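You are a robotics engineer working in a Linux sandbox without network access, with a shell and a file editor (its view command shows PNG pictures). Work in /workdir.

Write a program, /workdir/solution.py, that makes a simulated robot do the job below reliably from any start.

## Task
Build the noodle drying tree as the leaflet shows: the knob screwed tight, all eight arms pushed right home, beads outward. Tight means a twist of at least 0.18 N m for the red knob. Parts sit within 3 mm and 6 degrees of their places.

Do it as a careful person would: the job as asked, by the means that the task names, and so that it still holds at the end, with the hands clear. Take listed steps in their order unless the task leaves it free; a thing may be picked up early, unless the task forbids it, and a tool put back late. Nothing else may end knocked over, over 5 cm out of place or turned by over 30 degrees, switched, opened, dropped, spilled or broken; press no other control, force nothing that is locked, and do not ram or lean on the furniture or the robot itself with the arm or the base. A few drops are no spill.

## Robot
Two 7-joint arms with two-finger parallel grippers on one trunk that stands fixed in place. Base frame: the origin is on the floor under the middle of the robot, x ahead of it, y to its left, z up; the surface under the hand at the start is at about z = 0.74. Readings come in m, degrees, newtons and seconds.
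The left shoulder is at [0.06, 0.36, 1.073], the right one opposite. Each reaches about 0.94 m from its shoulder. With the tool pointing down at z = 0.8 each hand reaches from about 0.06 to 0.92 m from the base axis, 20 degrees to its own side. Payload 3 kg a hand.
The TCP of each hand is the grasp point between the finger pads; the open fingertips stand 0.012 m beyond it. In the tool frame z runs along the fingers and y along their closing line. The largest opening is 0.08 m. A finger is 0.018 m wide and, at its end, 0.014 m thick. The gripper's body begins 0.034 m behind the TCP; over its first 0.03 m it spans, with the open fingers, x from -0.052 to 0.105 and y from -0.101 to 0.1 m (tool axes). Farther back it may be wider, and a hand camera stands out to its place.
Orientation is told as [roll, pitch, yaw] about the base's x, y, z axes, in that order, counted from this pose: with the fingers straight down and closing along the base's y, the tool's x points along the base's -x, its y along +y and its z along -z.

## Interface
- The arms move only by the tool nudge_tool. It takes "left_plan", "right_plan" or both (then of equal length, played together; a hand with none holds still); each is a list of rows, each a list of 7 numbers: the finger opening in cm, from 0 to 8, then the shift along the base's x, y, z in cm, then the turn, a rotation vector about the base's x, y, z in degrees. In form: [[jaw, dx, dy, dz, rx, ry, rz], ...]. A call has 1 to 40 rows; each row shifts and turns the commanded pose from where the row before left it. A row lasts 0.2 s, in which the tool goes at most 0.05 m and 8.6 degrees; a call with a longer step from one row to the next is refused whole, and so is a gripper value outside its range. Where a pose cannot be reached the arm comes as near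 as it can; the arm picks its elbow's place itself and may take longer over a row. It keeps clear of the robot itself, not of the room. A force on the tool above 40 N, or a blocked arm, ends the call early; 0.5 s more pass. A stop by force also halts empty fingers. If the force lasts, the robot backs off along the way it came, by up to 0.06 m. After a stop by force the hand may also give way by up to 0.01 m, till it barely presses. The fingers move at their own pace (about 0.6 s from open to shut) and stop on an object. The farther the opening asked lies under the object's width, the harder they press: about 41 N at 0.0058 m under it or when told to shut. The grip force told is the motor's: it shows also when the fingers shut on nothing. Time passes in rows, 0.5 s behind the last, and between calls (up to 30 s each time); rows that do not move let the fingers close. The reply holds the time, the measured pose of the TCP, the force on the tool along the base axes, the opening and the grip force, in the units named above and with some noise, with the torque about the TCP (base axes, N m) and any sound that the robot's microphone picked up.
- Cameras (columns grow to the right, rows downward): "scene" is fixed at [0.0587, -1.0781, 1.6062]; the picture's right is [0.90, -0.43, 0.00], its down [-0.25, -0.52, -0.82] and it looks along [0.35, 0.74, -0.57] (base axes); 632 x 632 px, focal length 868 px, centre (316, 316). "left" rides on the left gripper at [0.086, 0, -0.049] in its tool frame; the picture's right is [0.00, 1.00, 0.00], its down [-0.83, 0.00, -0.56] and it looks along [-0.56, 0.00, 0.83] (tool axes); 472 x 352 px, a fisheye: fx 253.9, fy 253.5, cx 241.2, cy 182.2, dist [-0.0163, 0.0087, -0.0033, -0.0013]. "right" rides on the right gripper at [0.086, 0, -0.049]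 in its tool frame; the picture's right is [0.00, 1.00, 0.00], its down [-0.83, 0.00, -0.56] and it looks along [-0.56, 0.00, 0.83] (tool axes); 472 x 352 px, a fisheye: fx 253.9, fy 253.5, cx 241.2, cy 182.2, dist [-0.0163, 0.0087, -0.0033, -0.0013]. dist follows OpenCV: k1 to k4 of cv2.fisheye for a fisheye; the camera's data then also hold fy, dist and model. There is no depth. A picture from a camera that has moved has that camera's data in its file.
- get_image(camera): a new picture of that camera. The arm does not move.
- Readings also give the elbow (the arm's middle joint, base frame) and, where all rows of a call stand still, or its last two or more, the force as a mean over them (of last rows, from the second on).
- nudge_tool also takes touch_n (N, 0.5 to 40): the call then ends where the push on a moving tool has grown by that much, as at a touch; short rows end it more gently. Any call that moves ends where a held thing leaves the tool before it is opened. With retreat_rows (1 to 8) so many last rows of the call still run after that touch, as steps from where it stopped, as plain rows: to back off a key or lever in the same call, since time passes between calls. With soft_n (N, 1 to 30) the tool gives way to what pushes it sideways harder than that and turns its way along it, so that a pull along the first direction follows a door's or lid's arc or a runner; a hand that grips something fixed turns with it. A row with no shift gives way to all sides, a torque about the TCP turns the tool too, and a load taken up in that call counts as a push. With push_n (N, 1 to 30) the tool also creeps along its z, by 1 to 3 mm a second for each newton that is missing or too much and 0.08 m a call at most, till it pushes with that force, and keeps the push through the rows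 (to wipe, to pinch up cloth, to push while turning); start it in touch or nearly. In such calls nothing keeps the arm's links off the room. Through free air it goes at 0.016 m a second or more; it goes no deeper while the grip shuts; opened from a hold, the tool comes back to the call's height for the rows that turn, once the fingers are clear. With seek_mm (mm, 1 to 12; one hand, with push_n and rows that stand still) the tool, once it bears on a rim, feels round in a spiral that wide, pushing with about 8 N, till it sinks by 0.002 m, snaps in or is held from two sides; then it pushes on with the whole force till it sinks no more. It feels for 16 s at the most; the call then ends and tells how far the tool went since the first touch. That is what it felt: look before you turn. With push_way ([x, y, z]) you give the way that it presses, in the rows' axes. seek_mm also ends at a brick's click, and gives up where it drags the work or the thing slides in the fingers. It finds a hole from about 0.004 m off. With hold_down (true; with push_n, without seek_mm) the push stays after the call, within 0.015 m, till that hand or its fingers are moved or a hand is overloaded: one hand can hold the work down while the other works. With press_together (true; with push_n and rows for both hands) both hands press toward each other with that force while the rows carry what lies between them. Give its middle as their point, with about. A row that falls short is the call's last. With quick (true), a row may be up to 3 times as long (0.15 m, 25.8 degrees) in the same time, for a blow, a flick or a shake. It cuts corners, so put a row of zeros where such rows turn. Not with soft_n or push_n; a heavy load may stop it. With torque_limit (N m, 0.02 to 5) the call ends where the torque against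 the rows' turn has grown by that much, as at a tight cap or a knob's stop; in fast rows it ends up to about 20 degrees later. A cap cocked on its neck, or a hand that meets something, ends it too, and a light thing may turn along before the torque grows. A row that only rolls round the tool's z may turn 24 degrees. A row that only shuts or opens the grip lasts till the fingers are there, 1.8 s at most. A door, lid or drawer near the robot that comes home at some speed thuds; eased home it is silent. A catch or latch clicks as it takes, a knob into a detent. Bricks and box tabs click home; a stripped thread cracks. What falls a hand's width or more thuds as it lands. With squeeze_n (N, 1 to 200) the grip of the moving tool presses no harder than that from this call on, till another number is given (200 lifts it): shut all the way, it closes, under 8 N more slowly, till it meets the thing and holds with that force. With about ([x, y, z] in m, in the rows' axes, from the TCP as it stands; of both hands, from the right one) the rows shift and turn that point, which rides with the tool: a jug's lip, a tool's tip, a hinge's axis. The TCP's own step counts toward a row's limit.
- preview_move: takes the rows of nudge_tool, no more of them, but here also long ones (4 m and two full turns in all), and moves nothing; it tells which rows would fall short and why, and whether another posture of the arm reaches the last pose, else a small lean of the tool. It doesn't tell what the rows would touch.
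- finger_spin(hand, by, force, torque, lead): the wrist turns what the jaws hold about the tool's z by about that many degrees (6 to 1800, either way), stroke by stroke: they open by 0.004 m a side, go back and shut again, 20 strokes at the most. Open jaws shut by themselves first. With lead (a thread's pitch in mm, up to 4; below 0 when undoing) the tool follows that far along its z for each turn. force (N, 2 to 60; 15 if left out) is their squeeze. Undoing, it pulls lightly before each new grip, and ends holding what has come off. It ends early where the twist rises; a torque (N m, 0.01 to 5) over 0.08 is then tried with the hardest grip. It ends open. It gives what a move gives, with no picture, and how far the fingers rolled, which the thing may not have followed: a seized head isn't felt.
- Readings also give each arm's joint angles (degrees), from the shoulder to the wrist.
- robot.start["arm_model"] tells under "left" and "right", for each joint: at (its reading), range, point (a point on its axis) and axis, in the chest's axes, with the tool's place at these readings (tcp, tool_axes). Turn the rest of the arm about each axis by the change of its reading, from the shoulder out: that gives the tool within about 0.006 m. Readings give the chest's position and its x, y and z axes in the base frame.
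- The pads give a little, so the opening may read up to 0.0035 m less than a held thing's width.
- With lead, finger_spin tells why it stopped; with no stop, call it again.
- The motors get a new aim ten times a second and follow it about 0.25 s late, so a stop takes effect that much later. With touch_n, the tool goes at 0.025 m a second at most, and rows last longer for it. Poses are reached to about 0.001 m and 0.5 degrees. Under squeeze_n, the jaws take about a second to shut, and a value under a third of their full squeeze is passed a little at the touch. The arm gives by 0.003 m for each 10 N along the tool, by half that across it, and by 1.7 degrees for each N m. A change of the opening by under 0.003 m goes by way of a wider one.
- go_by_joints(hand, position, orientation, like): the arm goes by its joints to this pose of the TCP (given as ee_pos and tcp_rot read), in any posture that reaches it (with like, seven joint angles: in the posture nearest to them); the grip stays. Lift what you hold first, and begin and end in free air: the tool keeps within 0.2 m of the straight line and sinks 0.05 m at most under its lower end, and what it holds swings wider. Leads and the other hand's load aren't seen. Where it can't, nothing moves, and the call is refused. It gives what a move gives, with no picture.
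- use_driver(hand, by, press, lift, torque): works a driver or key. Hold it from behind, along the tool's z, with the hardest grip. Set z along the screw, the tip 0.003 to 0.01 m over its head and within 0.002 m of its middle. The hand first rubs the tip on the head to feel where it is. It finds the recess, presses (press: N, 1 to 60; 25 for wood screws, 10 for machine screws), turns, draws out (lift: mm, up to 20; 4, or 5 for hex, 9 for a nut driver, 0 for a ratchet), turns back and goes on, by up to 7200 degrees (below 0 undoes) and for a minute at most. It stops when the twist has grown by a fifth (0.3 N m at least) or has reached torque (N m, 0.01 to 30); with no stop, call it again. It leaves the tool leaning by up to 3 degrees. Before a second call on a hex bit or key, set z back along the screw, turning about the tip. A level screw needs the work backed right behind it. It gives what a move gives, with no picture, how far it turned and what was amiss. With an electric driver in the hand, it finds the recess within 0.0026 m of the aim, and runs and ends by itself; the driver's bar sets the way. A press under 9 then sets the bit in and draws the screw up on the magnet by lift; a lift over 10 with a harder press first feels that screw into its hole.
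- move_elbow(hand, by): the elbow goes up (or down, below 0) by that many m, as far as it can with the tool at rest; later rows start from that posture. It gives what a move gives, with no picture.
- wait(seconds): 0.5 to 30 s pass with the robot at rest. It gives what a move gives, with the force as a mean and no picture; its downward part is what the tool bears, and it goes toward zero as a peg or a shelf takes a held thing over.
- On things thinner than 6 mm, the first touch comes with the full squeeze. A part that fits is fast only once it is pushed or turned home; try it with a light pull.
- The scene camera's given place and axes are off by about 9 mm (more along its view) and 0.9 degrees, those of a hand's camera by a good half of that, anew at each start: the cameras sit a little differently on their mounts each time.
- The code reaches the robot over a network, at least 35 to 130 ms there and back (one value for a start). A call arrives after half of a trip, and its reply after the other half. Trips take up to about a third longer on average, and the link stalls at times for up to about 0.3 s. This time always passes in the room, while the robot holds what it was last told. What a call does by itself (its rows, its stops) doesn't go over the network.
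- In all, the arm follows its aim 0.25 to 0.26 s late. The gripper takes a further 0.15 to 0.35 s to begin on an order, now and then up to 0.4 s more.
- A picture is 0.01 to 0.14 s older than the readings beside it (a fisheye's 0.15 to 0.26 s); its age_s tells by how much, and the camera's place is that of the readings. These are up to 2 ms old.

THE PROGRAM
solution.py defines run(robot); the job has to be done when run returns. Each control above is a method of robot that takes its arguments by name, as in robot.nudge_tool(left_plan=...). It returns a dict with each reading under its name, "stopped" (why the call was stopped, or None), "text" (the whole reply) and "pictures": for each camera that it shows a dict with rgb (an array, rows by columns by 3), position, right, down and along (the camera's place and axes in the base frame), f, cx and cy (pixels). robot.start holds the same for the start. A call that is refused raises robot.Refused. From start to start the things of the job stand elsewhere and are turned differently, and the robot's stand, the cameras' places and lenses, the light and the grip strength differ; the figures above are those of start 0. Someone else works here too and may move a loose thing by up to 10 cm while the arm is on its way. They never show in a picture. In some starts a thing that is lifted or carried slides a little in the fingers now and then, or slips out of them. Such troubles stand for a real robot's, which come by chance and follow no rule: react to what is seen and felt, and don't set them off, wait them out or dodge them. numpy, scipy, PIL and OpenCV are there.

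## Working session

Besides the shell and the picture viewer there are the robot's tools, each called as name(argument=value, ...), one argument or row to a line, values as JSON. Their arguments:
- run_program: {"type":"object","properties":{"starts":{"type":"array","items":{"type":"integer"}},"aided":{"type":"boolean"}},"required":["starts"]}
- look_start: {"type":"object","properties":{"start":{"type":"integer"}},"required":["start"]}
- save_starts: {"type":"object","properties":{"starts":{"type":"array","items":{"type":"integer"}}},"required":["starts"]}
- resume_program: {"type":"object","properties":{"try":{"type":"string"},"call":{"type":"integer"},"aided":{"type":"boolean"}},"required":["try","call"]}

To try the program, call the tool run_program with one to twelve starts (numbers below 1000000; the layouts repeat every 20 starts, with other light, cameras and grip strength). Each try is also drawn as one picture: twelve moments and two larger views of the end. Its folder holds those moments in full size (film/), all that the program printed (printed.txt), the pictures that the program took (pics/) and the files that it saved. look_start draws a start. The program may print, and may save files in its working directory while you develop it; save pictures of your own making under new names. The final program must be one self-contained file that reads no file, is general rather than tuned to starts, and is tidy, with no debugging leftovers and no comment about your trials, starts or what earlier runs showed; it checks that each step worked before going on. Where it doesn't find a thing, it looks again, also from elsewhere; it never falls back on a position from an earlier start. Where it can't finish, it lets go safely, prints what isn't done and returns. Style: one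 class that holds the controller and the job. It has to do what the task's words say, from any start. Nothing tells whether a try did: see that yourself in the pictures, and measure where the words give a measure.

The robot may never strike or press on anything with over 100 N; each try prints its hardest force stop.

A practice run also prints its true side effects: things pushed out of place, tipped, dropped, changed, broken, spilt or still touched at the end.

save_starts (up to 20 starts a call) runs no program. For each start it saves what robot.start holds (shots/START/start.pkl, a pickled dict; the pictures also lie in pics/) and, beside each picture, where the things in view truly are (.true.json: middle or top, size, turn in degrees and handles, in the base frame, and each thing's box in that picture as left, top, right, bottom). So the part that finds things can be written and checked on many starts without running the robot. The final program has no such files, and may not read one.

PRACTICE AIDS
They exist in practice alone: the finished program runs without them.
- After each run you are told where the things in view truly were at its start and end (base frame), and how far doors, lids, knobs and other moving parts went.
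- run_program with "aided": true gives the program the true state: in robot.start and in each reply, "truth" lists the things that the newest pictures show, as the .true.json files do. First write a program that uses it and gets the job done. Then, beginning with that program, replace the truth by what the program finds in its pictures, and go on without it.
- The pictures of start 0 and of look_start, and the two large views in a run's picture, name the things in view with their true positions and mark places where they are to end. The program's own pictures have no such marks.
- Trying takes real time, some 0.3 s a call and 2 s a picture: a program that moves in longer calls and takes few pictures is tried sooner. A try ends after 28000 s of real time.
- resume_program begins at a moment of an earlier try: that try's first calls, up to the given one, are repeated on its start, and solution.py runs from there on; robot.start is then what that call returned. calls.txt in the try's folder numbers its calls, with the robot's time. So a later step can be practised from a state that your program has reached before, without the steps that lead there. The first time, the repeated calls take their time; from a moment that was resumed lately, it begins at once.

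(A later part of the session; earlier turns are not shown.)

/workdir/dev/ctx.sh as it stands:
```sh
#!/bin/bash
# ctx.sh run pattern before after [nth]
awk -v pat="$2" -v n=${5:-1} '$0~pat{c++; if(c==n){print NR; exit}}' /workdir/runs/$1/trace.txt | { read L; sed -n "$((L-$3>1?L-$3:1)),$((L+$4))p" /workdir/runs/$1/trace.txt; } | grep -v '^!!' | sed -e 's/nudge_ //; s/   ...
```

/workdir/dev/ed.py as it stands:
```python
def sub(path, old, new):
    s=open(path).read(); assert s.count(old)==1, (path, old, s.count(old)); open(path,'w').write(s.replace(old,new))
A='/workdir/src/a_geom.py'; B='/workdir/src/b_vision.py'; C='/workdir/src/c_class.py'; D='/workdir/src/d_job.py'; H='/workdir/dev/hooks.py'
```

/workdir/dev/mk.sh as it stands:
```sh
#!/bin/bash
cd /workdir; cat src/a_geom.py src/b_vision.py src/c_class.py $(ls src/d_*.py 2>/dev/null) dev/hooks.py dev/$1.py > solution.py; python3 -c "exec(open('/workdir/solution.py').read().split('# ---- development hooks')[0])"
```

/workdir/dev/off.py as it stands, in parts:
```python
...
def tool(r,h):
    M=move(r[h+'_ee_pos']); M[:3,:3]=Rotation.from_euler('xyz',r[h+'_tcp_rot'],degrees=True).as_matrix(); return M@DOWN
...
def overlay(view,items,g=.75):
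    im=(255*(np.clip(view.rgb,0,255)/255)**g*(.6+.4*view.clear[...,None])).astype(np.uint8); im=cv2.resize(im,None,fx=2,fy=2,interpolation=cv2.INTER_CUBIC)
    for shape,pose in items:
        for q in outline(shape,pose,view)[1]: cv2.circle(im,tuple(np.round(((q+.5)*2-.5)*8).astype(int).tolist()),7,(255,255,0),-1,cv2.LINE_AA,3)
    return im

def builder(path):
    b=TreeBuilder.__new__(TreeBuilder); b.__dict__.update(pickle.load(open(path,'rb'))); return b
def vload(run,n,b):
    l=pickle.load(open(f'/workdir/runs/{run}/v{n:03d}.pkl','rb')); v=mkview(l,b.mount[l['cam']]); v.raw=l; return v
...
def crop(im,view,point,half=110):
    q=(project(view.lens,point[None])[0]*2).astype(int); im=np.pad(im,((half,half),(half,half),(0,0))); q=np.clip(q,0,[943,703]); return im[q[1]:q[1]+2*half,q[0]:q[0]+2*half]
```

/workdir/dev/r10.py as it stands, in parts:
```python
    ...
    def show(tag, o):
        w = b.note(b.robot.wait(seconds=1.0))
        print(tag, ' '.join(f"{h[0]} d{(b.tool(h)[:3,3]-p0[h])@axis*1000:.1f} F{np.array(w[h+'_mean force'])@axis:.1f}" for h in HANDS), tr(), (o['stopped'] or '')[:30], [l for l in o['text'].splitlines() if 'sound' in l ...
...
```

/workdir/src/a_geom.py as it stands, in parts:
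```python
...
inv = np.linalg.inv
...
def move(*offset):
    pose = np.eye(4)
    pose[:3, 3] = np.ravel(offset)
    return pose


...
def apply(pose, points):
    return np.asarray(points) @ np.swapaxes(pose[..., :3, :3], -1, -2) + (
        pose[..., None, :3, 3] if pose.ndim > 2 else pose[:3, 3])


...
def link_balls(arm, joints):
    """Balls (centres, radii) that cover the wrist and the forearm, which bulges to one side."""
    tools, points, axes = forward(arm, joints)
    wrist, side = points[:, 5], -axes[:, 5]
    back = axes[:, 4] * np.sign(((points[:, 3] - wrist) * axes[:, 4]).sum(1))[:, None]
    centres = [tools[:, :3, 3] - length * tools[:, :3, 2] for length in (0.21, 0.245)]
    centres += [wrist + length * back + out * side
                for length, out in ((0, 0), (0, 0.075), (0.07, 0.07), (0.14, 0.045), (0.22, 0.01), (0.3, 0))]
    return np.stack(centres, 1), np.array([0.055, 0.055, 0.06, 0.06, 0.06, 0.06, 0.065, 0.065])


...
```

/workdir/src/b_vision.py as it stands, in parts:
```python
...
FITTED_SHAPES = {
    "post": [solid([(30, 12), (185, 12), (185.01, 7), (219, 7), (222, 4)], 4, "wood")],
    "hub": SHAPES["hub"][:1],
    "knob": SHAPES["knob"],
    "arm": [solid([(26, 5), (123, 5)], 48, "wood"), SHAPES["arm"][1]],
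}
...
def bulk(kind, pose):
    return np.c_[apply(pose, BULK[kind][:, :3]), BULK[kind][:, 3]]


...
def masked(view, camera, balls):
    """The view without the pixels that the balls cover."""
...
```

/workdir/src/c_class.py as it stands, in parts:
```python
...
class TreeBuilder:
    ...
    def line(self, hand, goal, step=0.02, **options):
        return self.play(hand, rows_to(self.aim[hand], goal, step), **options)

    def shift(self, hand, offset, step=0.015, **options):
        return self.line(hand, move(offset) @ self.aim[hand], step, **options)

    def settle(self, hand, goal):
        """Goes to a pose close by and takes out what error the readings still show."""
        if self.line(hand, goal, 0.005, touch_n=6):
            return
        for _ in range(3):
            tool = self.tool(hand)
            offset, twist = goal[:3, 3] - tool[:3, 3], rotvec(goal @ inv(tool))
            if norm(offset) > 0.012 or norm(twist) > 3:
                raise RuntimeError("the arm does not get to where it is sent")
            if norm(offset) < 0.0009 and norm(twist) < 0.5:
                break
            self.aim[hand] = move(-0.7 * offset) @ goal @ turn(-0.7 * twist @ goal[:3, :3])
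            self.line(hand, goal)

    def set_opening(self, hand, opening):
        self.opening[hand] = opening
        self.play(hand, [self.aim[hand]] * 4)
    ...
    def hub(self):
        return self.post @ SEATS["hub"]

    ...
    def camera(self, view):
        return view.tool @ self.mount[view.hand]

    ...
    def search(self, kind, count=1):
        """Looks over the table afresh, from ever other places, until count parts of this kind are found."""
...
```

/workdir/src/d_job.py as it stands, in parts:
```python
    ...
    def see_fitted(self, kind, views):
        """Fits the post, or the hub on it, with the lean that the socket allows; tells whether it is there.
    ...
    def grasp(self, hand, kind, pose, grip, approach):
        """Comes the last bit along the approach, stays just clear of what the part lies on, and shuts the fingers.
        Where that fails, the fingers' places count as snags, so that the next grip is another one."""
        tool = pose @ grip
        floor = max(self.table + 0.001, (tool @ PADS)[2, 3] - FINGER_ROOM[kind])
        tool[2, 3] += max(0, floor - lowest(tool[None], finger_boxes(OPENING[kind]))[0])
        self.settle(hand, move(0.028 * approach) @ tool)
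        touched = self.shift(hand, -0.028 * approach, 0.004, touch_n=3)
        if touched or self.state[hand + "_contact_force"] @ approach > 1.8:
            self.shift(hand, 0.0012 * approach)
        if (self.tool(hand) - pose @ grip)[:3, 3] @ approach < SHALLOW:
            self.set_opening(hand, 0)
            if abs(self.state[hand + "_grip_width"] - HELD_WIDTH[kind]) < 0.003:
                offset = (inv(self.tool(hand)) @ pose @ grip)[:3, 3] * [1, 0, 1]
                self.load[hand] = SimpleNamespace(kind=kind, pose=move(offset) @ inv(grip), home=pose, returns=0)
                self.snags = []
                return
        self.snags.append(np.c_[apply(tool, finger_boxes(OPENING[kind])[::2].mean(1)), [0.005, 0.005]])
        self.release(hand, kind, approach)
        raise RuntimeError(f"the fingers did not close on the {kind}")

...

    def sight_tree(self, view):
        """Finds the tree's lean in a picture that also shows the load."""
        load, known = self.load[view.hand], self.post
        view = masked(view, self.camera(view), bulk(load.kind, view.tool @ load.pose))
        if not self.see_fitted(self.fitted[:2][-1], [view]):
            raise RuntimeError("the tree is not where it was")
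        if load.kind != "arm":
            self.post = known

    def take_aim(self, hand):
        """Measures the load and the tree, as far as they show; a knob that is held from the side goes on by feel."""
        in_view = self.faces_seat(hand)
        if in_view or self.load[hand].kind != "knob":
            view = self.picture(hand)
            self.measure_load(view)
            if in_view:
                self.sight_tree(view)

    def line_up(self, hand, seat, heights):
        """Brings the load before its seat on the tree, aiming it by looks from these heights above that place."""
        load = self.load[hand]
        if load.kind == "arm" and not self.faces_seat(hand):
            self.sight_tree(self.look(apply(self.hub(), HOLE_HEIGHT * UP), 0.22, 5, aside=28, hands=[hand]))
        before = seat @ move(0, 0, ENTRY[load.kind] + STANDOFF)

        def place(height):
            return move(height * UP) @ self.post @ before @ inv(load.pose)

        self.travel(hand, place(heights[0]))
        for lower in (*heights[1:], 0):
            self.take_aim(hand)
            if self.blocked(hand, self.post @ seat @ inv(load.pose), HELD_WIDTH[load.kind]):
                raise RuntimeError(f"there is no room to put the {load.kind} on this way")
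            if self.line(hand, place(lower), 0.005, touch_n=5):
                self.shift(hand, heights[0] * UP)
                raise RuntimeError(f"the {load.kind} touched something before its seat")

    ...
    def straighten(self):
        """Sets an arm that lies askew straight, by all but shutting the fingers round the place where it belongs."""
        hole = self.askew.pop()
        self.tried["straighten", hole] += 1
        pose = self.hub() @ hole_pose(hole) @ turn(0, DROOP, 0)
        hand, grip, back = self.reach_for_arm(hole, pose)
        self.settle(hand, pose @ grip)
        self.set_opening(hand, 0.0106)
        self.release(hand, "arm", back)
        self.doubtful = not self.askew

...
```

View /workdir/dev/a.png

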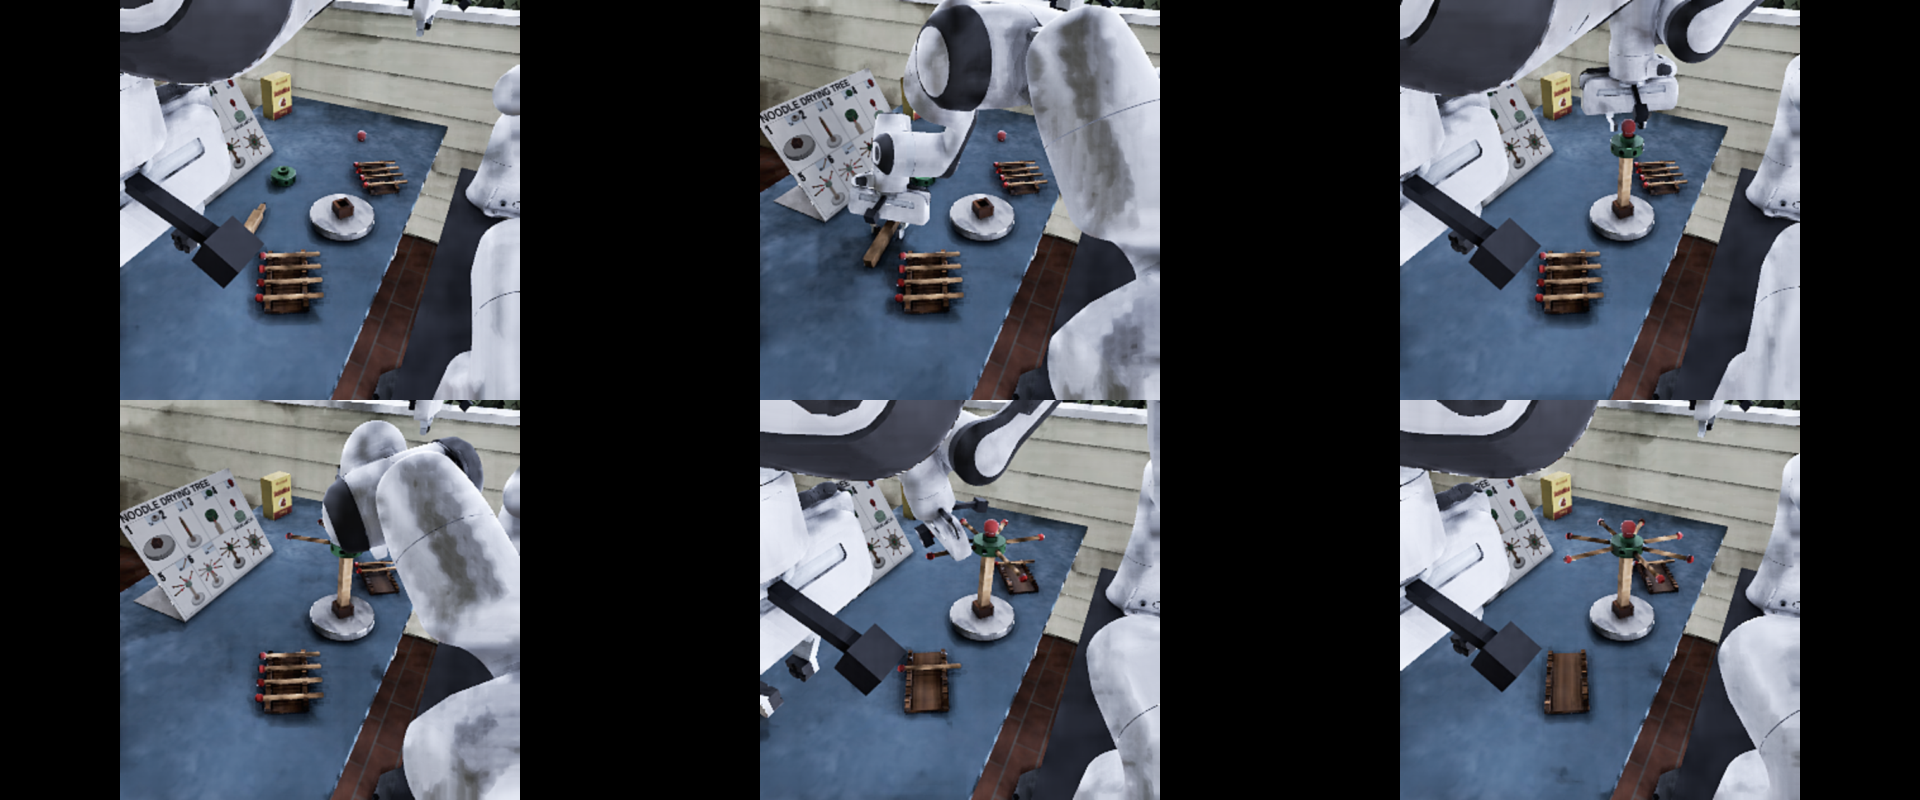

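```bash
cd /workdir && cat > /tmp/e.py <<'E'
import sys; sys.path.insert(0,'/workdir/dev')
from ed import *
sub(A,'which bulges to one side."""','which bulges towards the robot\'s middle."""')
sub(A,'wrist, side = points[:, 5], -axes[:, 5]','wrist, side = points[:, 5], -np.sign(arm.points[0, 1]) * axes[:, 5]')
sub(C,'''        """Goes to a pose close by and takes out what error the readings still show."""
        if self.line(hand, goal, 0.005, touch_n=6):
            return
''','''        """Goes to a pose close by and takes out what error the readings still show; tells whether it got there."""
        if self.line(hand, goal, 0.005, touch_n=6):
            return False
''')
sub(C,'''            self.line(hand, goal)

    def set_opening''','''            self.line(hand, goal)
        return True

    def set_opening''')
sub(D,'''        self.settle(hand, move(0.028 * approach) @ tool)
        touched = self.shift(hand, -0.028 * approach, 0.004, touch_n=3)
''','''        free = self.settle(hand, move(0.028 * approach) @ tool)
        touched = not free or self.shift(hand, -0.028 * approach, 0.004, touch_n=3)
''')
sub(D,'''        self.settle(hand, pose @ grip)
        self.set_opening(hand, 0.0106)
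''','''        if self.settle(hand, pose @ grip):
            self.set_opening(hand, 0.0106)
''')
E
python3 /tmp/e.py; grep -l "leant on" runs/0[2-4]*/trace.txt; cat > /tmp/a.py <<'E'
exec(open('/workdir/dev/off.py').read())
from PIL import Image
run='045_start52'; b=builder(f'/workdir/runs/{run}/step0481.pkl'); ims=[]
for n in (80,81):
    v=vload(run,n,b); l=pickle.load(open(f'/workdir/runs/{run}/l{n:03d}.pkl','rb'))
    v=masked(v,b.camera(v),bulk('arm',v.tool@l['pose']))
    ims.append(crop(overlay(v,[(FITTED_SHAPES['hub'],inv(b.camera(v))@b.hub())]),v,apply(inv(b.camera(v))@b.hub(),[0,0,.01]),220))
Image.fromarray(np.hstack(ims)).save('/workdir/dev/a.png')
E
python3 /tmp/a.py
```

```text
runs/026_start4/trace.txt
runs/026_start7/trace.txt
runs/027_start4/trace.txt
runs/045_start52/trace.txt
```

View /workdir/dev/a.png

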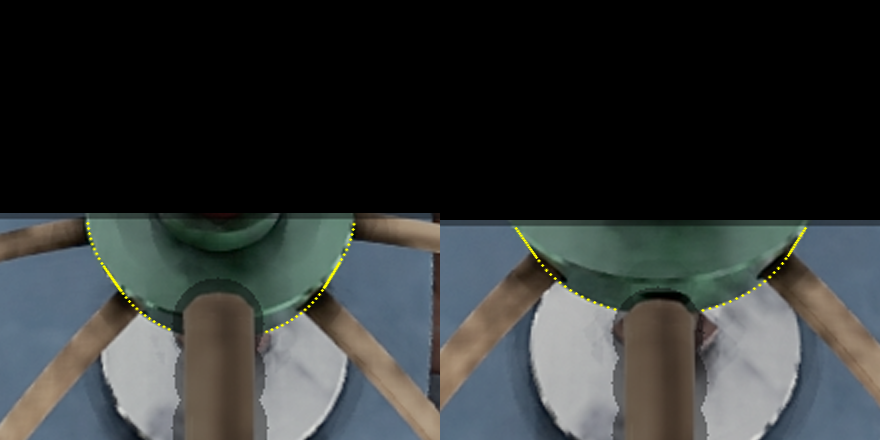

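```bash
cd /workdir && cat > /tmp/a.py <<'E'
import glob,re,numpy as np
from collections import defaultdict
D=defaultdict(list)
for f in glob.glob('/workdir/runs/0[34][3-7]*/trace.txt'):
    n=0;kind=None;ctx=None
    for l in open(f):
        if l.startswith('STEP'): n=0;ctx='review'
        if l.startswith('measure_load'): n+=1; ctx=l.split()[1]+str(n); D['load '+ctx].append(float(re.search(r'sup ([\d.]+)',l)[1]))
        if 'push_n' in l or 'touch' in l and 'row' in l and n==2: ctx='pressed'
        if l.startswith('refine foot'): ctx='review'
        m=re.match(r'see_fitted (\w+) (\w+) sup ([\d.]+)',l)
        if m and float(m[3])>0.12: D[m[1]+' '+ctx].append(float(m[3]))
for k,v in sorted(D.items()): print(k.ljust(14),len(v),np.sort(v)[:7],np.percentile(v,[10,50]).round(2))
E
python3 /tmp/a.py
```

```text
hub arm1       252 [0.57 0.59 0.61 0.62 0.63 0.64 0.64] [0.7  0.84]
hub arm2       252 [0.33 0.37 0.44 0.44 0.5  0.54 0.56] [0.65 0.81]
hub knob1      28 [0.85 0.85 0.86 0.88 0.89 0.9  0.9 ] [0.87 0.95]
hub knob2      28 [0.83 0.83 0.83 0.84 0.84 0.84 0.88] [0.84 0.94]
hub pressed    471 [0.22 0.23 0.3  0.33 0.36 0.38 0.45] [0.64 0.82]
hub review     215 [0.57 0.57 0.57 0.58 0.59 0.59 0.59] [0.63 0.76]
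load arm1      258 [0.35 0.65 0.71 0.76 0.79 0.81 0.81] [0.91 0.99]
load arm2      257 [0.71 0.72 0.76 0.77 0.77 0.79 0.79] [0.85 0.95]
load hub1      37 [0.48 0.53 0.54 0.63 0.66 0.7  0.71] [0.65 0.82]
load hub2      37 [0.47 0.58 0.59 0.65 0.71 0.71 0.72] [0.69 0.82]
load knob1     44 [0.   0.   0.   0.   0.   0.   0.54] [0.   0.91]
load knob2     33 [0.   0.   0.   0.   0.73 0.82 0.85] [0.15 0.93]
load post1     42 [0.72 0.84 0.85 0.85 0.85 0.86 0.86] [0.85 0.94]
load post2     37 [0.69 0.72 0.8  0.85 0.87 0.88 0.88] [0.86 0.93]
post hub1      37 [0.42 0.56 0.66 0.7  0.71 0.74 0.77] [0.71 0.9 ]
post hub2      37 [0.56 0.59 0.69 0.7  0.71 0.75 0.75] [0.71 0.91]
post review    51 [0.73 0.74 0.76 0.79 0.81 0.83 0.83] [0.83 0.89]
```

```bash
cd /workdir && cat > /tmp/e.py <<'E'
import sys; sys.path.insert(0,'/workdir/dev')
from ed import *
sub(D,'''    def sight_tree(self, view):
        """Finds the tree's lean in a picture that also shows the load."""
''','''    def sight_tree(self, view, insist=True):
        """Finds the tree's lean in a picture that also shows the load. From close by, too little of it may show."""
''')
sub(D,'''        if not self.see_fitted(self.fitted[:2][-1], [view]):
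''','''        if not self.see_fitted(self.fitted[:2][-1], [view]) and insist:
''')
sub(D,'def take_aim(self, hand):','def take_aim(self, hand, insist):')
sub(D,'''                self.sight_tree(view)
''','''                self.sight_tree(view, insist)
''')
sub(D,'''        for lower in (*heights[1:], 0):
            self.take_aim(hand)
''','''        for number, lower in enumerate((*heights[1:], 0)):
            self.take_aim(hand, insist=number == 0)
''')
E
python3 /tmp/e.py; dev/mk.sh r2; awk 'length>120' src/*.py
cat > dev/sum.sh <<'E'
#!/bin/bash
# sum.sh PREFIX : one line per run
for d in /workdir/runs/$1*; do echo "$(basename $d) lean $(grep -c 'leant on' $d/trace.txt) unwind $(grep -c '^unwind' $d/trace.txt) reach $(grep -c '^reach_for_arm' $d/trace.txt) maxplan $(grep -o 'cost [0-9.]* (' <(grep ^plan_arm $d/trace.txt) | awk '{if($2>m)m=$2}END{print m}') maxroute $(grep ^route_costs $d/trace.txt | awk '{if($5>m)m=$5}END{print m}') setbacks $(grep -c ^SETBACK $d/trace.txt)"; done
E
chmod +x dev/sum.sh
```

```text
(no output)
```

run_program(
  starts=[72,60,61,62,63,64,65,66,67,68],
  aided=true,
)

```text
start 72: the program ran to its end; ended at 1108 s after 556 calls; force stops 0; side effects: none; picture: runs/046_start72/film.png
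truly, at the start (base frame, m): marble foot middle [0.412, -0.074, 0.767], turned -130.0 degrees; square post middle [0.601, 0.083, 0.752], turned 102.0 degrees; green hub middle [0.647, -0.17, 0.759], turned -48.0 degrees; drying arm middle [0.404, 0.221, 0.763], turned -60.0 degrees; drying arm middle [0.424, 0.186, 0.763], turned -60.0 degrees; drying arm middle [0.443, 0.153, 0.763], turned -60.0 degrees; drying arm middle [0.462, 0.12, 0.763], turned -60.0 degrees; drying arm middle [0.353, -0.259, 0.763], turned -55.0 degrees; drying arm middle [0.375, -0.291, 0.763], turned -55.0 degrees; drying arm middle [0.397, -0.323, 0.763], turned -55.0 degrees; drying arm middle [0.418, -0.352, 0.763], turned -55.0 degrees; red knob middle [0.524, -0.525, 0.757], turned -143.0 degrees; notched rest middle [0.438, 0.173, 0.751], turned -60.0 degrees; notched rest middle [0.391, -0.303, 0.751], turned -55.0 degrees; leaflet middle [0.863, -0.091, 0.873], turned -91.0 degrees; mixing basin middle [0.885, 0.38, 0.783], turned -90.0 degrees
truly, at the end (base frame, m): marble foot middle [0.412, -0.074, 0.767], turned -130.0 degrees; square post middle [0.412, -0.074, 0.88], turned -130.0 degrees; green hub middle [0.412, -0.074, 0.969], turned 50.0 degrees; drying arm middle [0.42, -0.157, 0.961], turned -175.0 degrees; drying arm middle [0.476, -0.127, 0.961], turned -130.0 degrees; drying arm middle [0.465, -0.01, 0.961], turned -40.0 degrees; drying arm middle [0.329, -0.082, 0.961], turned 95.0 degrees; drying arm middle [0.404, 0.009, 0.961], turned 6.0 degrees; drying arm middle [0.495, -0.065, 0.961], turned -84.0 degrees; drying arm middle [0.358, -0.138, 0.961], turned 140.0 degrees; drying arm middle [0.348, -0.02, 0.961], turned 51.0 degrees; red knob middle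 [0.412, -0.074, 1.005], turned 161.0 degrees; notched rest middle [0.389, -0.3, 0.751], turned -55.0 degrees
The drying tree is built.
#179 the fingers did not close on the hub

start 60: the program ran to its end; ended at 1203 s after 617 calls; force stops 0; side effects: none; picture: runs/046_start60/film.png
truly, at the start (base frame, m): marble foot middle [0.531, -0.043, 0.767], turned 174.0 degrees; square post middle [0.568, 0.242, 0.752], turned 84.0 degrees; green hub middle [0.52, -0.394, 0.759], turned 91.0 degrees; drying arm middle [0.359, 0.17, 0.763], turned -111.0 degrees; drying arm middle [0.344, 0.133, 0.763], turned -111.0 degrees; drying arm middle [0.331, 0.097, 0.763], turned -111.0 degrees; drying arm middle [0.317, 0.062, 0.763], turned -111.0 degrees; drying arm middle [0.32, -0.229, 0.763], turned -64.0 degrees; drying arm middle [0.338, -0.265, 0.763], turned -64.0 degrees; drying arm middle [0.354, -0.299, 0.763], turned -64.0 degrees; drying arm middle [0.37, -0.331, 0.763], turned -64.0 degrees; red knob middle [0.644, -0.41, 0.757], turned -47.0 degrees; notched rest middle [0.343, 0.114, 0.751], turned -111.0 degrees; notched rest middle [0.351, -0.278, 0.751], turned -64.0 degrees; leaflet middle [0.827, -0.114, 0.873], turned -91.0 degrees
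truly, at the end (base frame, m): marble foot middle [0.531, -0.043, 0.767], turned 174.0 degrees; square post middle [0.531, -0.043, 0.88], turned -96.0 degrees; green hub middle [0.531, -0.043, 0.969], turned 84.0 degrees; drying arm middle [0.614, -0.051, 0.961], turned -95.0 degrees; drying arm middle [0.584, -0.108, 0.961], turned -141.0 degrees; drying arm middle [0.524, -0.126, 0.961], turned 175.0 degrees; drying arm middle [0.448, -0.035, 0.961], turned 84.0 degrees; drying arm middle [0.467, -0.096, 0.961], turned 130.0 degrees; drying arm middle [0.595, 0.01, 0.961], turned -51.0 degrees; drying arm middle [0.539, 0.04, 0.961], turned -6.0 degrees; drying arm middle [0.478, 0.021, 0.961], turned 40.0 degrees; red knob middle [0.531, -0.043, 1.005], turned -73.0 degrees
The drying tree is built.

start 61: the program ran to its end; ended at 1204 s after 622 calls; force stops 0; side effects: none; picture: runs/046_start61/film.png
truly, at the start (base frame, m): marble foot middle [0.467, -0.067, 0.767], turned 23.0 degrees; square post middle [0.583, 0.251, 0.752], turned 85.0 degrees; green hub middle [0.641, -0.091, 0.759], turned 17.0 degrees; drying arm middle [0.44, 0.203, 0.763], turned -78.0 degrees; drying arm middle [0.447, 0.164, 0.763], turned -78.0 degrees; drying arm middle [0.455, 0.126, 0.763], turned -78.0 degrees; drying arm middle [0.463, 0.089, 0.763], turned -78.0 degrees; drying arm middle [0.473, -0.256, 0.763], turned -55.0 degrees; drying arm middle [0.496, -0.288, 0.763], turned -55.0 degrees; drying arm middle [0.518, -0.319, 0.763], turned -55.0 degrees; drying arm middle [0.539, -0.348, 0.763], turned -55.0 degrees; red knob middle [0.489, -0.471, 0.757], turned -94.0 degrees; notched rest middle [0.511, -0.299, 0.751], turned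 -55.0 degrees; notched rest middle [0.457, 0.147, 0.751], turned -78.0 degrees; leaflet middle [0.843, 0.0, 0.873], turned -95.0 degrees; mixing basin middle [0.885, 0.38, 0.783], turned -90.0 degrees
truly, at the end (base frame, m): marble foot middle [0.467, -0.068, 0.767], turned 21.0 degrees; square post middle [0.467, -0.069, 0.88], turned -159.0 degrees; green hub middle [0.467, -0.069, 0.969], turned 20.0 degrees; drying arm middle [0.431, -0.144, 0.961], turned 154.0 degrees; drying arm middle [0.391, -0.035, 0.961], turned 65.0 degrees; drying arm middle [0.388, -0.098, 0.961], turned 110.0 degrees; drying arm middle [0.5, 0.007, 0.961], turned -24.0 degrees; drying arm middle [0.438, 0.01, 0.961], turned 20.0 degrees; drying arm middle [0.542, -0.104, 0.961], turned -116.0 degrees; drying arm middle [0.545, -0.04, 0.961], turned -71.0 degrees; drying arm middle [0.495, -0.147, 0.961], turned -160.0 degrees; red knob middle [0.467, -0.069, 1.005], turned -86.0 degrees
The drying tree is built.

start 62: the program ran to its end; ended at 1080 s after 572 calls; force stops 0; side effects: none; picture: runs/046_start62/film.png
truly, at the start (base frame, m): marble foot middle [0.514, 0.073, 0.767], turned -4.0 degrees; square post middle [0.627, 0.388, 0.752], turned 84.0 degrees; green hub middle [0.632, -0.207, 0.759], turned 48.0 degrees; drying arm middle [0.484, 0.392, 0.763], turned -117.0 degrees; drying arm middle [0.466, 0.356, 0.763], turned -117.0 degrees; drying arm middle [0.448, 0.322, 0.763], turned -117.0 degrees; drying arm middle [0.431, 0.289, 0.763], turned -117.0 degrees; drying arm middle [0.425, -0.216, 0.763], turned -108.0 degrees; drying arm middle [0.413, -0.254, 0.763], turned -108.0 degrees; drying arm middle [0.401, -0.29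, 0.763], turned -108.0 degrees; drying arm middle [0.39, -0.325, 0.763], turned -108.0 degrees; red knob middle [0.535, -0.339, 0.757], turned -117.0 degrees; notched rest middle [0.463, 0.337, 0.751], turned -117.0 degrees; notched rest middle [0.413, -0.273, 0.751], turned -108.0 degrees; leaflet middle [0.849, 0.185, 0.873], turned -109.0 degrees
truly, at the end (base frame, m): marble foot middle [0.514, 0.073, 0.767], turned -4.0 degrees; square post middle [0.514, 0.073, 0.88], turned -94.0 degrees; green hub middle [0.514, 0.073, 0.969], turned 86.0 degrees; drying arm middle [0.509, -0.01, 0.961], turned 177.0 degrees; drying arm middle [0.452, 0.018, 0.961], turned 131.0 degrees; drying arm middle [0.597, 0.067, 0.961], turned -95.0 degrees; drying arm middle [0.519, 0.156, 0.961], turned -3.0 degrees; drying arm middle [0.576, 0.129, 0.961], turned -48.0 degrees; drying arm middle [0.431, 0.078, 0.961], turned 86.0 degrees; drying arm middle [0.459, 0.136, 0.961], turned 41.0 degrees; drying arm middle [0.57, 0.011, 0.961], turned -138.0 degrees; red knob middle [0.514, 0.073, 1.005], turned 178.0 degrees; notched rest middle [0.462, 0.337, 0.751], turned -117.0 degrees
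The drying tree is built.
#212 the knob slipped out of the fingers

start 63: the program ran to its end; ended at 1189 s after 594 calls; force stops 0; side effects: none; picture: runs/046_start63/film.png
truly, at the start (base frame, m): marble foot middle [0.577, 0.08, 0.767], turned -28.0 degrees; square post middle [0.568, 0.317, 0.752], turned 58.0 degrees; green hub middle [0.35, 0.123, 0.759], turned -80.0 degrees; drying arm middle [0.348, 0.35, 0.763], turned -103.0 degrees; drying arm middle [0.339, 0.311, 0.763], turned -103.0 degrees; drying arm middle [0.33, 0.274, 0.763], turned -103.0 degrees; drying arm middle [0.321, 0.237, 0.763], turned -103.0 degrees; drying arm middle [0.37, -0.13, 0.763], turned -84.0 degrees; drying arm middle [0.374, -0.17, 0.763], turned -84.0 degrees; drying arm middle [0.378, -0.208, 0.763], turned -84.0 degrees; drying arm middle [0.382, -0.244, 0.763], turned -84.0 degrees; red knob middle [0.506, -0.275, 0.757], turned 76.0 degrees; notched rest middle [0.382, -0.187, 0.751], turned -84.0 degrees; notched rest middle [0.341, 0.292, 0.751], turned -103.0 degrees
truly, at the end (base frame, m): marble foot middle [0.577, 0.08, 0.767], turned -28.0 degrees; square post middle [0.576, 0.08, 0.88], turned 152.0 degrees; green hub middle [0.576, 0.08, 0.969], turned -118.0 degrees; drying arm middle [0.553, 0.16, 0.961], turned 17.0 degrees; drying arm middle [0.65, 0.04, 0.961], turned -120.0 degrees; drying arm middle [0.6, 0.0, 0.961], turned -164.0 degrees; drying arm middle [0.503, 0.119, 0.961], turned 62.0 degrees; drying arm middle [0.497, 0.056, 0.961], turned 108.0 degrees; drying arm middle [0.656, 0.104, 0.961], turned -73.0 degrees; drying arm middle [0.615, 0.154, 0.961], turned -28.0 degrees; drying arm middle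 [0.537, 0.007, 0.961], turned 152.0 degrees; red knob middle [0.576, 0.08, 1.005], turned 30.0 degrees; notched rest middle [0.34, 0.29, 0.751], turned -103.0 degrees
The drying tree is built.
#131 the post no longer lies where it was

start 64: the program ran to its end; ended at 1338 s after 705 calls; force stops 0; side effects: none; picture: runs/046_start64/film.png
truly, at the start (base frame, m): marble foot middle [0.325, -0.161, 0.767], turned -165.0 degrees; square post middle [0.657, 0.083, 0.752], turned 59.0 degrees; green hub middle [0.542, -0.271, 0.759], turned 109.0 degrees; drying arm middle [0.339, 0.225, 0.763], turned -79.0 degrees; drying arm middle [0.347, 0.186, 0.763], turned -79.0 degrees; drying arm middle [0.354, 0.149, 0.763], turned -79.0 degrees; drying arm middle [0.362, 0.111, 0.763], turned -79.0 degrees; drying arm middle [0.338, -0.342, 0.763], turned -108.0 degrees; drying arm middle [0.326, -0.38, 0.763], turned -108.0 degrees; drying arm middle [0.315, -0.416, 0.763], turned -108.0 degrees; drying arm middle [0.304, -0.451, 0.763], turned -108.0 degrees; red knob middle [0.295, -0.53, 0.757], turned -179.0 degrees; notched rest middle [0.356, 0.169, 0.751], turned -79.0 degrees; notched rest middle [0.326, -0.399, 0.751], turned -108.0 degrees; leaflet middle [0.772, -0.281, 0.873], turned -99.0 degrees
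truly, at the end (base frame, m): marble foot middle [0.325, -0.161, 0.767], turned -165.0 degrees; square post middle [0.326, -0.161, 0.88], turned -165.0 degrees; green hub middle [0.325, -0.162, 0.969], turned 105.0 degrees; drying arm middle [0.284, -0.234, 0.961], turned 154.0 degrees; drying arm middle [0.245, -0.183, 0.961], turned 102.0 degrees; drying arm middle [0.397, -0.203, 0.961], turned -120.0 degrees; drying arm middle [0.367, -0.089, 0.961], turned -30.0 degrees; drying arm middle [0.304, -0.081, 0.961], turned 15.0 degrees; drying arm middle [0.347, -0.242, 0.961], turned -165.0 degrees; drying arm middle [0.406, -0.14, 0.961], turned -76.0 degrees; drying arm middle [0.253, -0.119, 0.961], turned 59.0 degrees; red knob middle [0.326, -0.161, 1.005], turned 178.0 degrees; notched rest middle [0.326, -0.4, 0.751], turned -108.0 degrees
The drying tree is built.
#483 the arm does not go onto its seat

start 65: the program ran to its end; ended at 1116 s after 550 calls; force stops 0; side effects: none; picture: runs/046_start65/film.png
truly, at the start (base frame, m): marble foot middle [0.384, -0.083, 0.767], turned 102.0 degrees; square post middle [0.508, 0.333, 0.752], turned 65.0 degrees; green hub middle [0.587, -0.235, 0.759], turned 137.0 degrees; drying arm middle [0.343, 0.348, 0.763], turned -105.0 degrees; drying arm middle [0.333, 0.309, 0.763], turned -105.0 degrees; drying arm middle [0.323, 0.272, 0.763], turned -105.0 degrees; drying arm middle [0.314, 0.236, 0.763], turned -105.0 degrees; drying arm middle [0.314, -0.23, 0.763], turned -93.0 degrees; drying arm middle [0.312, -0.27, 0.763], turned -93.0 degrees; drying arm middle [0.31, -0.308, 0.763], turned -93.0 degrees; drying arm middle [0.308, -0.344, 0.763], turned -93.0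 degrees; red knob middle [0.533, -0.396, 0.757], turned -149.0 degrees; leaflet middle [0.694, 0.084, 0.873], turned -92.0 degrees; notched rest middle [0.334, 0.29, 0.751], turned -105.0 degrees; mixing basin middle [0.835, 0.48, 0.783], turned -90.0 degrees; notched rest middle [0.317, -0.288, 0.751], turned -93.0 degrees
truly, at the end (base frame, m): marble foot middle [0.384, -0.083, 0.767], turned 102.0 degrees; square post middle [0.384, -0.083, 0.88], turned 102.0 degrees; green hub middle [0.384, -0.083, 0.969], turned 102.0 degrees; drying arm middle [0.302, -0.1, 0.961], turned 102.0 degrees; drying arm middle [0.401, -0.165, 0.961], turned -167.0 degrees; drying arm middle [0.453, -0.129, 0.961], turned -124.0 degrees; drying arm middle [0.367, -0.002, 0.961], turned 11.0 degrees; drying arm middle [0.338, -0.153, 0.961], turned 148.0 degrees; drying arm middle [0.429, -0.014, 0.961], turned -34.0 degrees; drying arm middle [0.465, -0.066, 0.961], turned -78.0 degrees; drying arm middle [0.314, -0.037, 0.961], turned 57.0 degrees; red knob middle [0.384, -0.083, 1.005], turned -156.0 degrees; notched rest middle [0.317, -0.287, 0.751], turned -93.0 degrees; notched rest middle [0.334, 0.289, 0.751], turned -104.0 degrees
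The drying tree is built.

start 66: the program ran to its end; ended at 722 s after 608 calls; force stops 0; side effects: noodle post on the floor; picture: runs/046_start66/film.png
truly, at the start (base frame, m): marble foot middle [0.74, 0.014, 0.767], turned 51.0 degrees; square post middle [0.81, 0.291, 0.752], turned 58.0 degrees; green hub middle [0.524, -0.003, 0.759], turned 135.0 degrees; drying arm middle [0.637, 0.357, 0.763], turned -108.0 degrees; drying arm middle [0.624, 0.319, 0.763], turned -108.0 degrees; drying arm middle [0.613, 0.283, 0.763], turned -108.0 degrees; drying arm middle [0.601, 0.247, 0.763], turned -108.0 degrees; drying arm middle [0.512, -0.214, 0.763], turned -82.0 degrees; drying arm middle [0.517, -0.254, 0.763], turned -82.0 degrees; drying arm middle [0.523, -0.291, 0.763], turned -82.0 degrees; drying arm middle [0.528, -0.327, 0.763], turned -82.0 degrees; red knob middle [0.6, -0.404, 0.757], turned 51.0 degrees; notched rest middle [0.526, -0.271, 0.751], turned -82.0 degrees; notched rest middle [0.625, 0.3, 0.751], turned -108.0 degrees
truly, at the end (base frame, m): marble foot middle [0.74, 0.014, 0.767], turned 51.0 degrees; green hub middle [0.524, -0.003, 0.759], turned 135.0 degrees; drying arm middle [0.637, 0.357, 0.763], turned -108.0 degrees; drying arm middle [0.624, 0.319, 0.763], turned -108.0 degrees; drying arm middle [0.613, 0.283, 0.763], turned -108.0 degrees; drying arm middle [0.601, 0.247, 0.763], turned -108.0 degrees; drying arm middle [0.512, -0.214, 0.763], turned -82.0 degrees; drying arm middle [0.517, -0.254, 0.763], turned -82.0 degrees; drying arm middle [0.523, -0.291, 0.763], turned -82.0 degrees; drying arm middle [0.528, -0.327, 0.763], turned -82.0 degrees; red knob middle [0.6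, -0.404, 0.757], turned 51.0 degrees; notched rest middle [0.526, -0.271, 0.751], turned -82.0 degrees
GAVE UP ['the post is not on', 'the hub is not on', 'the knob is not on', 'the knob is not tight', '8 of the arms are not in', 'the tree is not checked']
#140 the post slipped out of the fingers | #218 no post is to be seen on the table | #297 no post is to be seen on the table | #374 no post is to be seen on the table | #453 no post is to be seen on the table | #531 no post is to be seen on the table | #608 no post is to be seen on the table

start 67: the program ran to its end; ended at 966 s after 492 calls; force stops 0; side effects: none; picture: runs/046_start67/film.png
truly, at the start (base frame, m): marble foot middle [0.497, -0.107, 0.767], turned 158.0 degrees; square post middle [0.703, 0.23, 0.752], turned 113.0 degrees; green hub middle [0.683, -0.116, 0.759], turned 47.0 degrees; drying arm middle [0.477, 0.165, 0.763], turned -57.0 degrees; drying arm middle [0.498, 0.132, 0.763], turned -57.0 degrees; drying arm middle [0.519, 0.1, 0.763], turned -57.0 degrees; drying arm middle [0.539, 0.068, 0.763], turned -57.0 degrees; drying arm middle [0.628, -0.302, 0.763], turned -102.0 degrees; drying arm middle [0.619, -0.341, 0.763], turned -102.0 degrees; drying arm middle [0.611, -0.378, 0.763], turned -102.0 degrees; drying arm middle [0.603, -0.413, 0.763], turned -102.0 degrees; red knob middle [0.554, -0.486, 0.757], turned -57.0 degrees; notched rest middle [0.513, 0.12, 0.751], turned -57.0 degrees; notched rest middle [0.621, -0.36, 0.751], turned -102.0 degrees; leaflet middle [0.938, -0.042, 0.873], turned -76.0 degrees; mixing basin middle [0.985, 0.38, 0.783], turned -90.0 degrees
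truly, at the end (base frame, m): marble foot middle [0.497, -0.107, 0.767], turned 158.0 degrees; square post middle [0.497, -0.107, 0.88], turned -112.0 degrees; green hub middle [0.497, -0.107, 0.969], turned 68.0 degrees; drying arm middle [0.42, -0.075, 0.961], turned 68.0 degrees; drying arm middle [0.465, -0.03, 0.961], turned 22.0 degrees; drying arm middle [0.42, -0.139, 0.961], turned 112.0 degrees; drying arm middle [0.465, -0.184, 0.961], turned 157.0 degrees; drying arm middle [0.574, -0.139, 0.961], turned -112.0 degrees; drying arm middle [0.529, -0.184, 0.961], turned -158.0 degrees; drying arm middle [0.528, -0.03, 0.961], turned -22.0 degrees; drying arm middle [0.574, -0.076, 0.961], turned -68.0 degrees; red knob middle [0.497, -0.107, 1.005], turned -96.0 degrees
The drying tree is built.

start 68: the program ran to its end; ended at 1025 s after 514 calls; force stops 0; side effects: none; picture: runs/046_start68/film.png
truly, at the start (base frame, m): marble foot middle [0.415, -0.014, 0.767], turned 40.0 degrees; square post middle [0.491, 0.309, 0.752], turned 89.0 degrees; green hub middle [0.676, -0.325, 0.759], turned 40.0 degrees; drying arm middle [0.378, 0.291, 0.763], turned -114.0 degrees; drying arm middle [0.362, 0.254, 0.763], turned -114.0 degrees; drying arm middle [0.346, 0.22, 0.763], turned -114.0 degrees; drying arm middle [0.331, 0.185, 0.763], turned -114.0 degrees; drying arm middle [0.414, -0.199, 0.763], turned -56.0 degrees; drying arm middle [0.436, -0.232, 0.763], turned -56.0 degrees; drying arm middle [0.457, -0.264, 0.763], turned -56.0 degrees; drying arm middle [0.478, -0.294, 0.763], turned -56.0 degrees; red knob middle [0.337, -0.446, 0.757], turned -139.0 degrees; leaflet middle [0.721, 0.103, 0.873],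 turned -92.0 degrees; notched rest middle [0.451, -0.244, 0.751], turned -56.0 degrees; notched rest middle [0.36, 0.235, 0.751], turned -114.0 degrees; mixing basin middle [0.835, 0.48, 0.783], turned -90.0 degrees
truly, at the end (base frame, m): marble foot middle [0.415, -0.014, 0.767], turned 40.0 degrees; square post middle [0.415, -0.014, 0.88], turned -140.0 degrees; green hub middle [0.416, -0.014, 0.969], turned 40.0 degrees; drying arm middle [0.409, -0.097, 0.961], turned 176.0 degrees; drying arm middle [0.423, 0.069, 0.961], turned -5.0 degrees; drying arm middle [0.479, 0.04, 0.961], turned -50.0 degrees; drying arm middle [0.499, -0.021, 0.961], turned -95.0 degrees; drying arm middle [0.333, -0.006, 0.961], turned 85.0 degrees; drying arm middle [0.363, 0.05, 0.961], turned 39.0 degrees; drying arm middle [0.352, -0.068, 0.961], turned 130.0 degrees; drying arm middle [0.47, -0.077, 0.961], turned -139.0 degrees; red knob middle [0.415, -0.014, 1.005], turned -120.0 degrees
The drying tree is built.
```

```bash
cd /workdir; dev/sum.sh 046; python3 dev/lat.py 046 | cut -c1-84; Q=1 W=170 dev/ctx.sh 046_start66 SETBACK 14 0 1
```

```text
046_start60 lean 0 unwind 3 reach 7 maxplan 0.3 maxroute 47.1 setbacks 0
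046_start61 lean 0 unwind 0 reach 4 maxplan 0.9 maxroute 2.0 setbacks 0
046_start62 lean 0 unwind 1 reach 0 maxplan 0.2 maxroute  setbacks 1
046_start63 lean 0 unwind 4 reach 2 maxplan 0.4 maxroute 184.4 setbacks 1
046_start64 lean 0 unwind 1 reach 2 maxplan 5.1 maxroute 77.1 setbacks 1
046_start65 lean 0 unwind 2 reach 3 maxplan 0.9 maxroute 76.7 setbacks 0
046_start66 lean 0 unwind 1 reach 0 maxplan  maxroute 925.8 setbacks 7
046_start67 lean 0 unwind 0 reach 0 maxplan 0.5 maxroute  setbacks 0
046_start68 lean 0 unwind 1 reach 0 maxplan 0.2 maxroute 2.1 setbacks 0
046_start72 lean 0 unwind 1 reach 0 maxplan 0.3 maxroute 60.6 setbacks 1
046_start60  hub-foot    0 mean  0.9 true [0.3 0.7 0.7 0.7 0.9 0.9 0.9 1.7] own [0.1
046_start61  hub-foot   -1 mean  0.4 true [-0.9 -0.4 -0.   0.2  0.2  0.6  1.3  2.2] 
046_start62  hub-foot    0 mean  0.8 true [-0.2  0.2  0.8  0.8  0.8  0.8  1.6  1.6] 
046_start63  hub-foot    0 mean -0.4 true [-1.4 -0.6 -0.4 -0.4 -0.2 -0.2 -0.1  0.3] 
046_start64  hub-foot    0 mean -0.0 true [-1.2 -0.7 -0.4  0.1  0.3  0.5  0.5  0.5] 
046_start65  hub-foot    0 mean -0.4 true [-1.  -0.4 -0.4 -0.4 -0.4 -0.2 -0.2 -0.2] 
046_start67  hub-foot    0 mean -0.7 true [-1.6 -0.8 -0.8 -0.8 -0.6 -0.6 -0.6  0.1] 
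046_start68  hub-foot    0 mean  0.2 true [-0.7 -0.5  0.2  0.3  0.3  0.3  0.9  0.9] 
046_start72  hub-foot    0 mean  0.6 true [-0.2 -0.2  0.5  0.5  0.7  0.7  0.7  1.7] 
72 [(1, 0.125), (1.5, 0.083), (2, 0.014), (2.5, 0.0), (3, 0.0)]
choose_grip post left grip [ -3.9 -0. 110.8]z[ 0.98 0. -0.21]x-0.0 seat 0 
 #130 t168 l n20 p[813. 297. 818.5] F[-0.4, -0.1, -0.2] w0.0501 q[ 21 55 -19 77 7 45 63] 
 #132 picture 29 left 
refine post sup 1.00 sh[1.] sc 0.28 d[ 0.58 0.18 0.09 -0. 0. -0.04] [871.5 389.3 752. ]z[-0.53 -0.85 0. ]x-33.5 
 #133 t172 l n8 p[813. 296.2 786.2] F[0.0, 0.4, -0.9] w0.0501 q[ 20 58 -19 76 7 43 63] {'tn': 6} 
 #134 t173 l n2 p[813.2 296.5 784.2] F[0.3, -0.4, 1.1] w0.0501 q[ 20 59 -19 75 7 43 64] 
 #135 t174 l n2 p[812.7 295.1 784.4] F[0.0, 0.6, 0.0] w0.0501 q[ 20 59 -19 76 7 43 64] 
 #136 t176 l n9 p[812.5 294.8 756.6] F[0.6, -0.2, -0.8] w0.0501 q[ 20 62 -18 74 7 42 64] {'tn': 3} 
 #137 t178 l n4 p[812.5 294.7 756.7] F[0.4, -0.4, 0.6] w0.024 q[ 20 62 -18 74 7 42 64] 
 #138 t180 l n7 p[811.9 294.6 796. ] F[-0.2, 0.5, -1.3] w0.0231 q[ 21 57 -19 76 7 44 64] 
route_costs l n10 worst 925.8 cost 1271.0 
route_costs l n48 worst 0.3 cost 1.2 
 #140 t191 l n40 p[ 610.4 187.2 1161.2] F[0.4, -1.0, -0.6] w0.0001 q[ 38 30 -25 64 0 119 -24] row 32: the held thing left the tool {'heard': 'thud, thud'}
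SETBACK RuntimeError('the post slipped out of the fingers') ['fit_upright', 'carry_on', 'line_up', 'travel', 'play', 'check_load']
```

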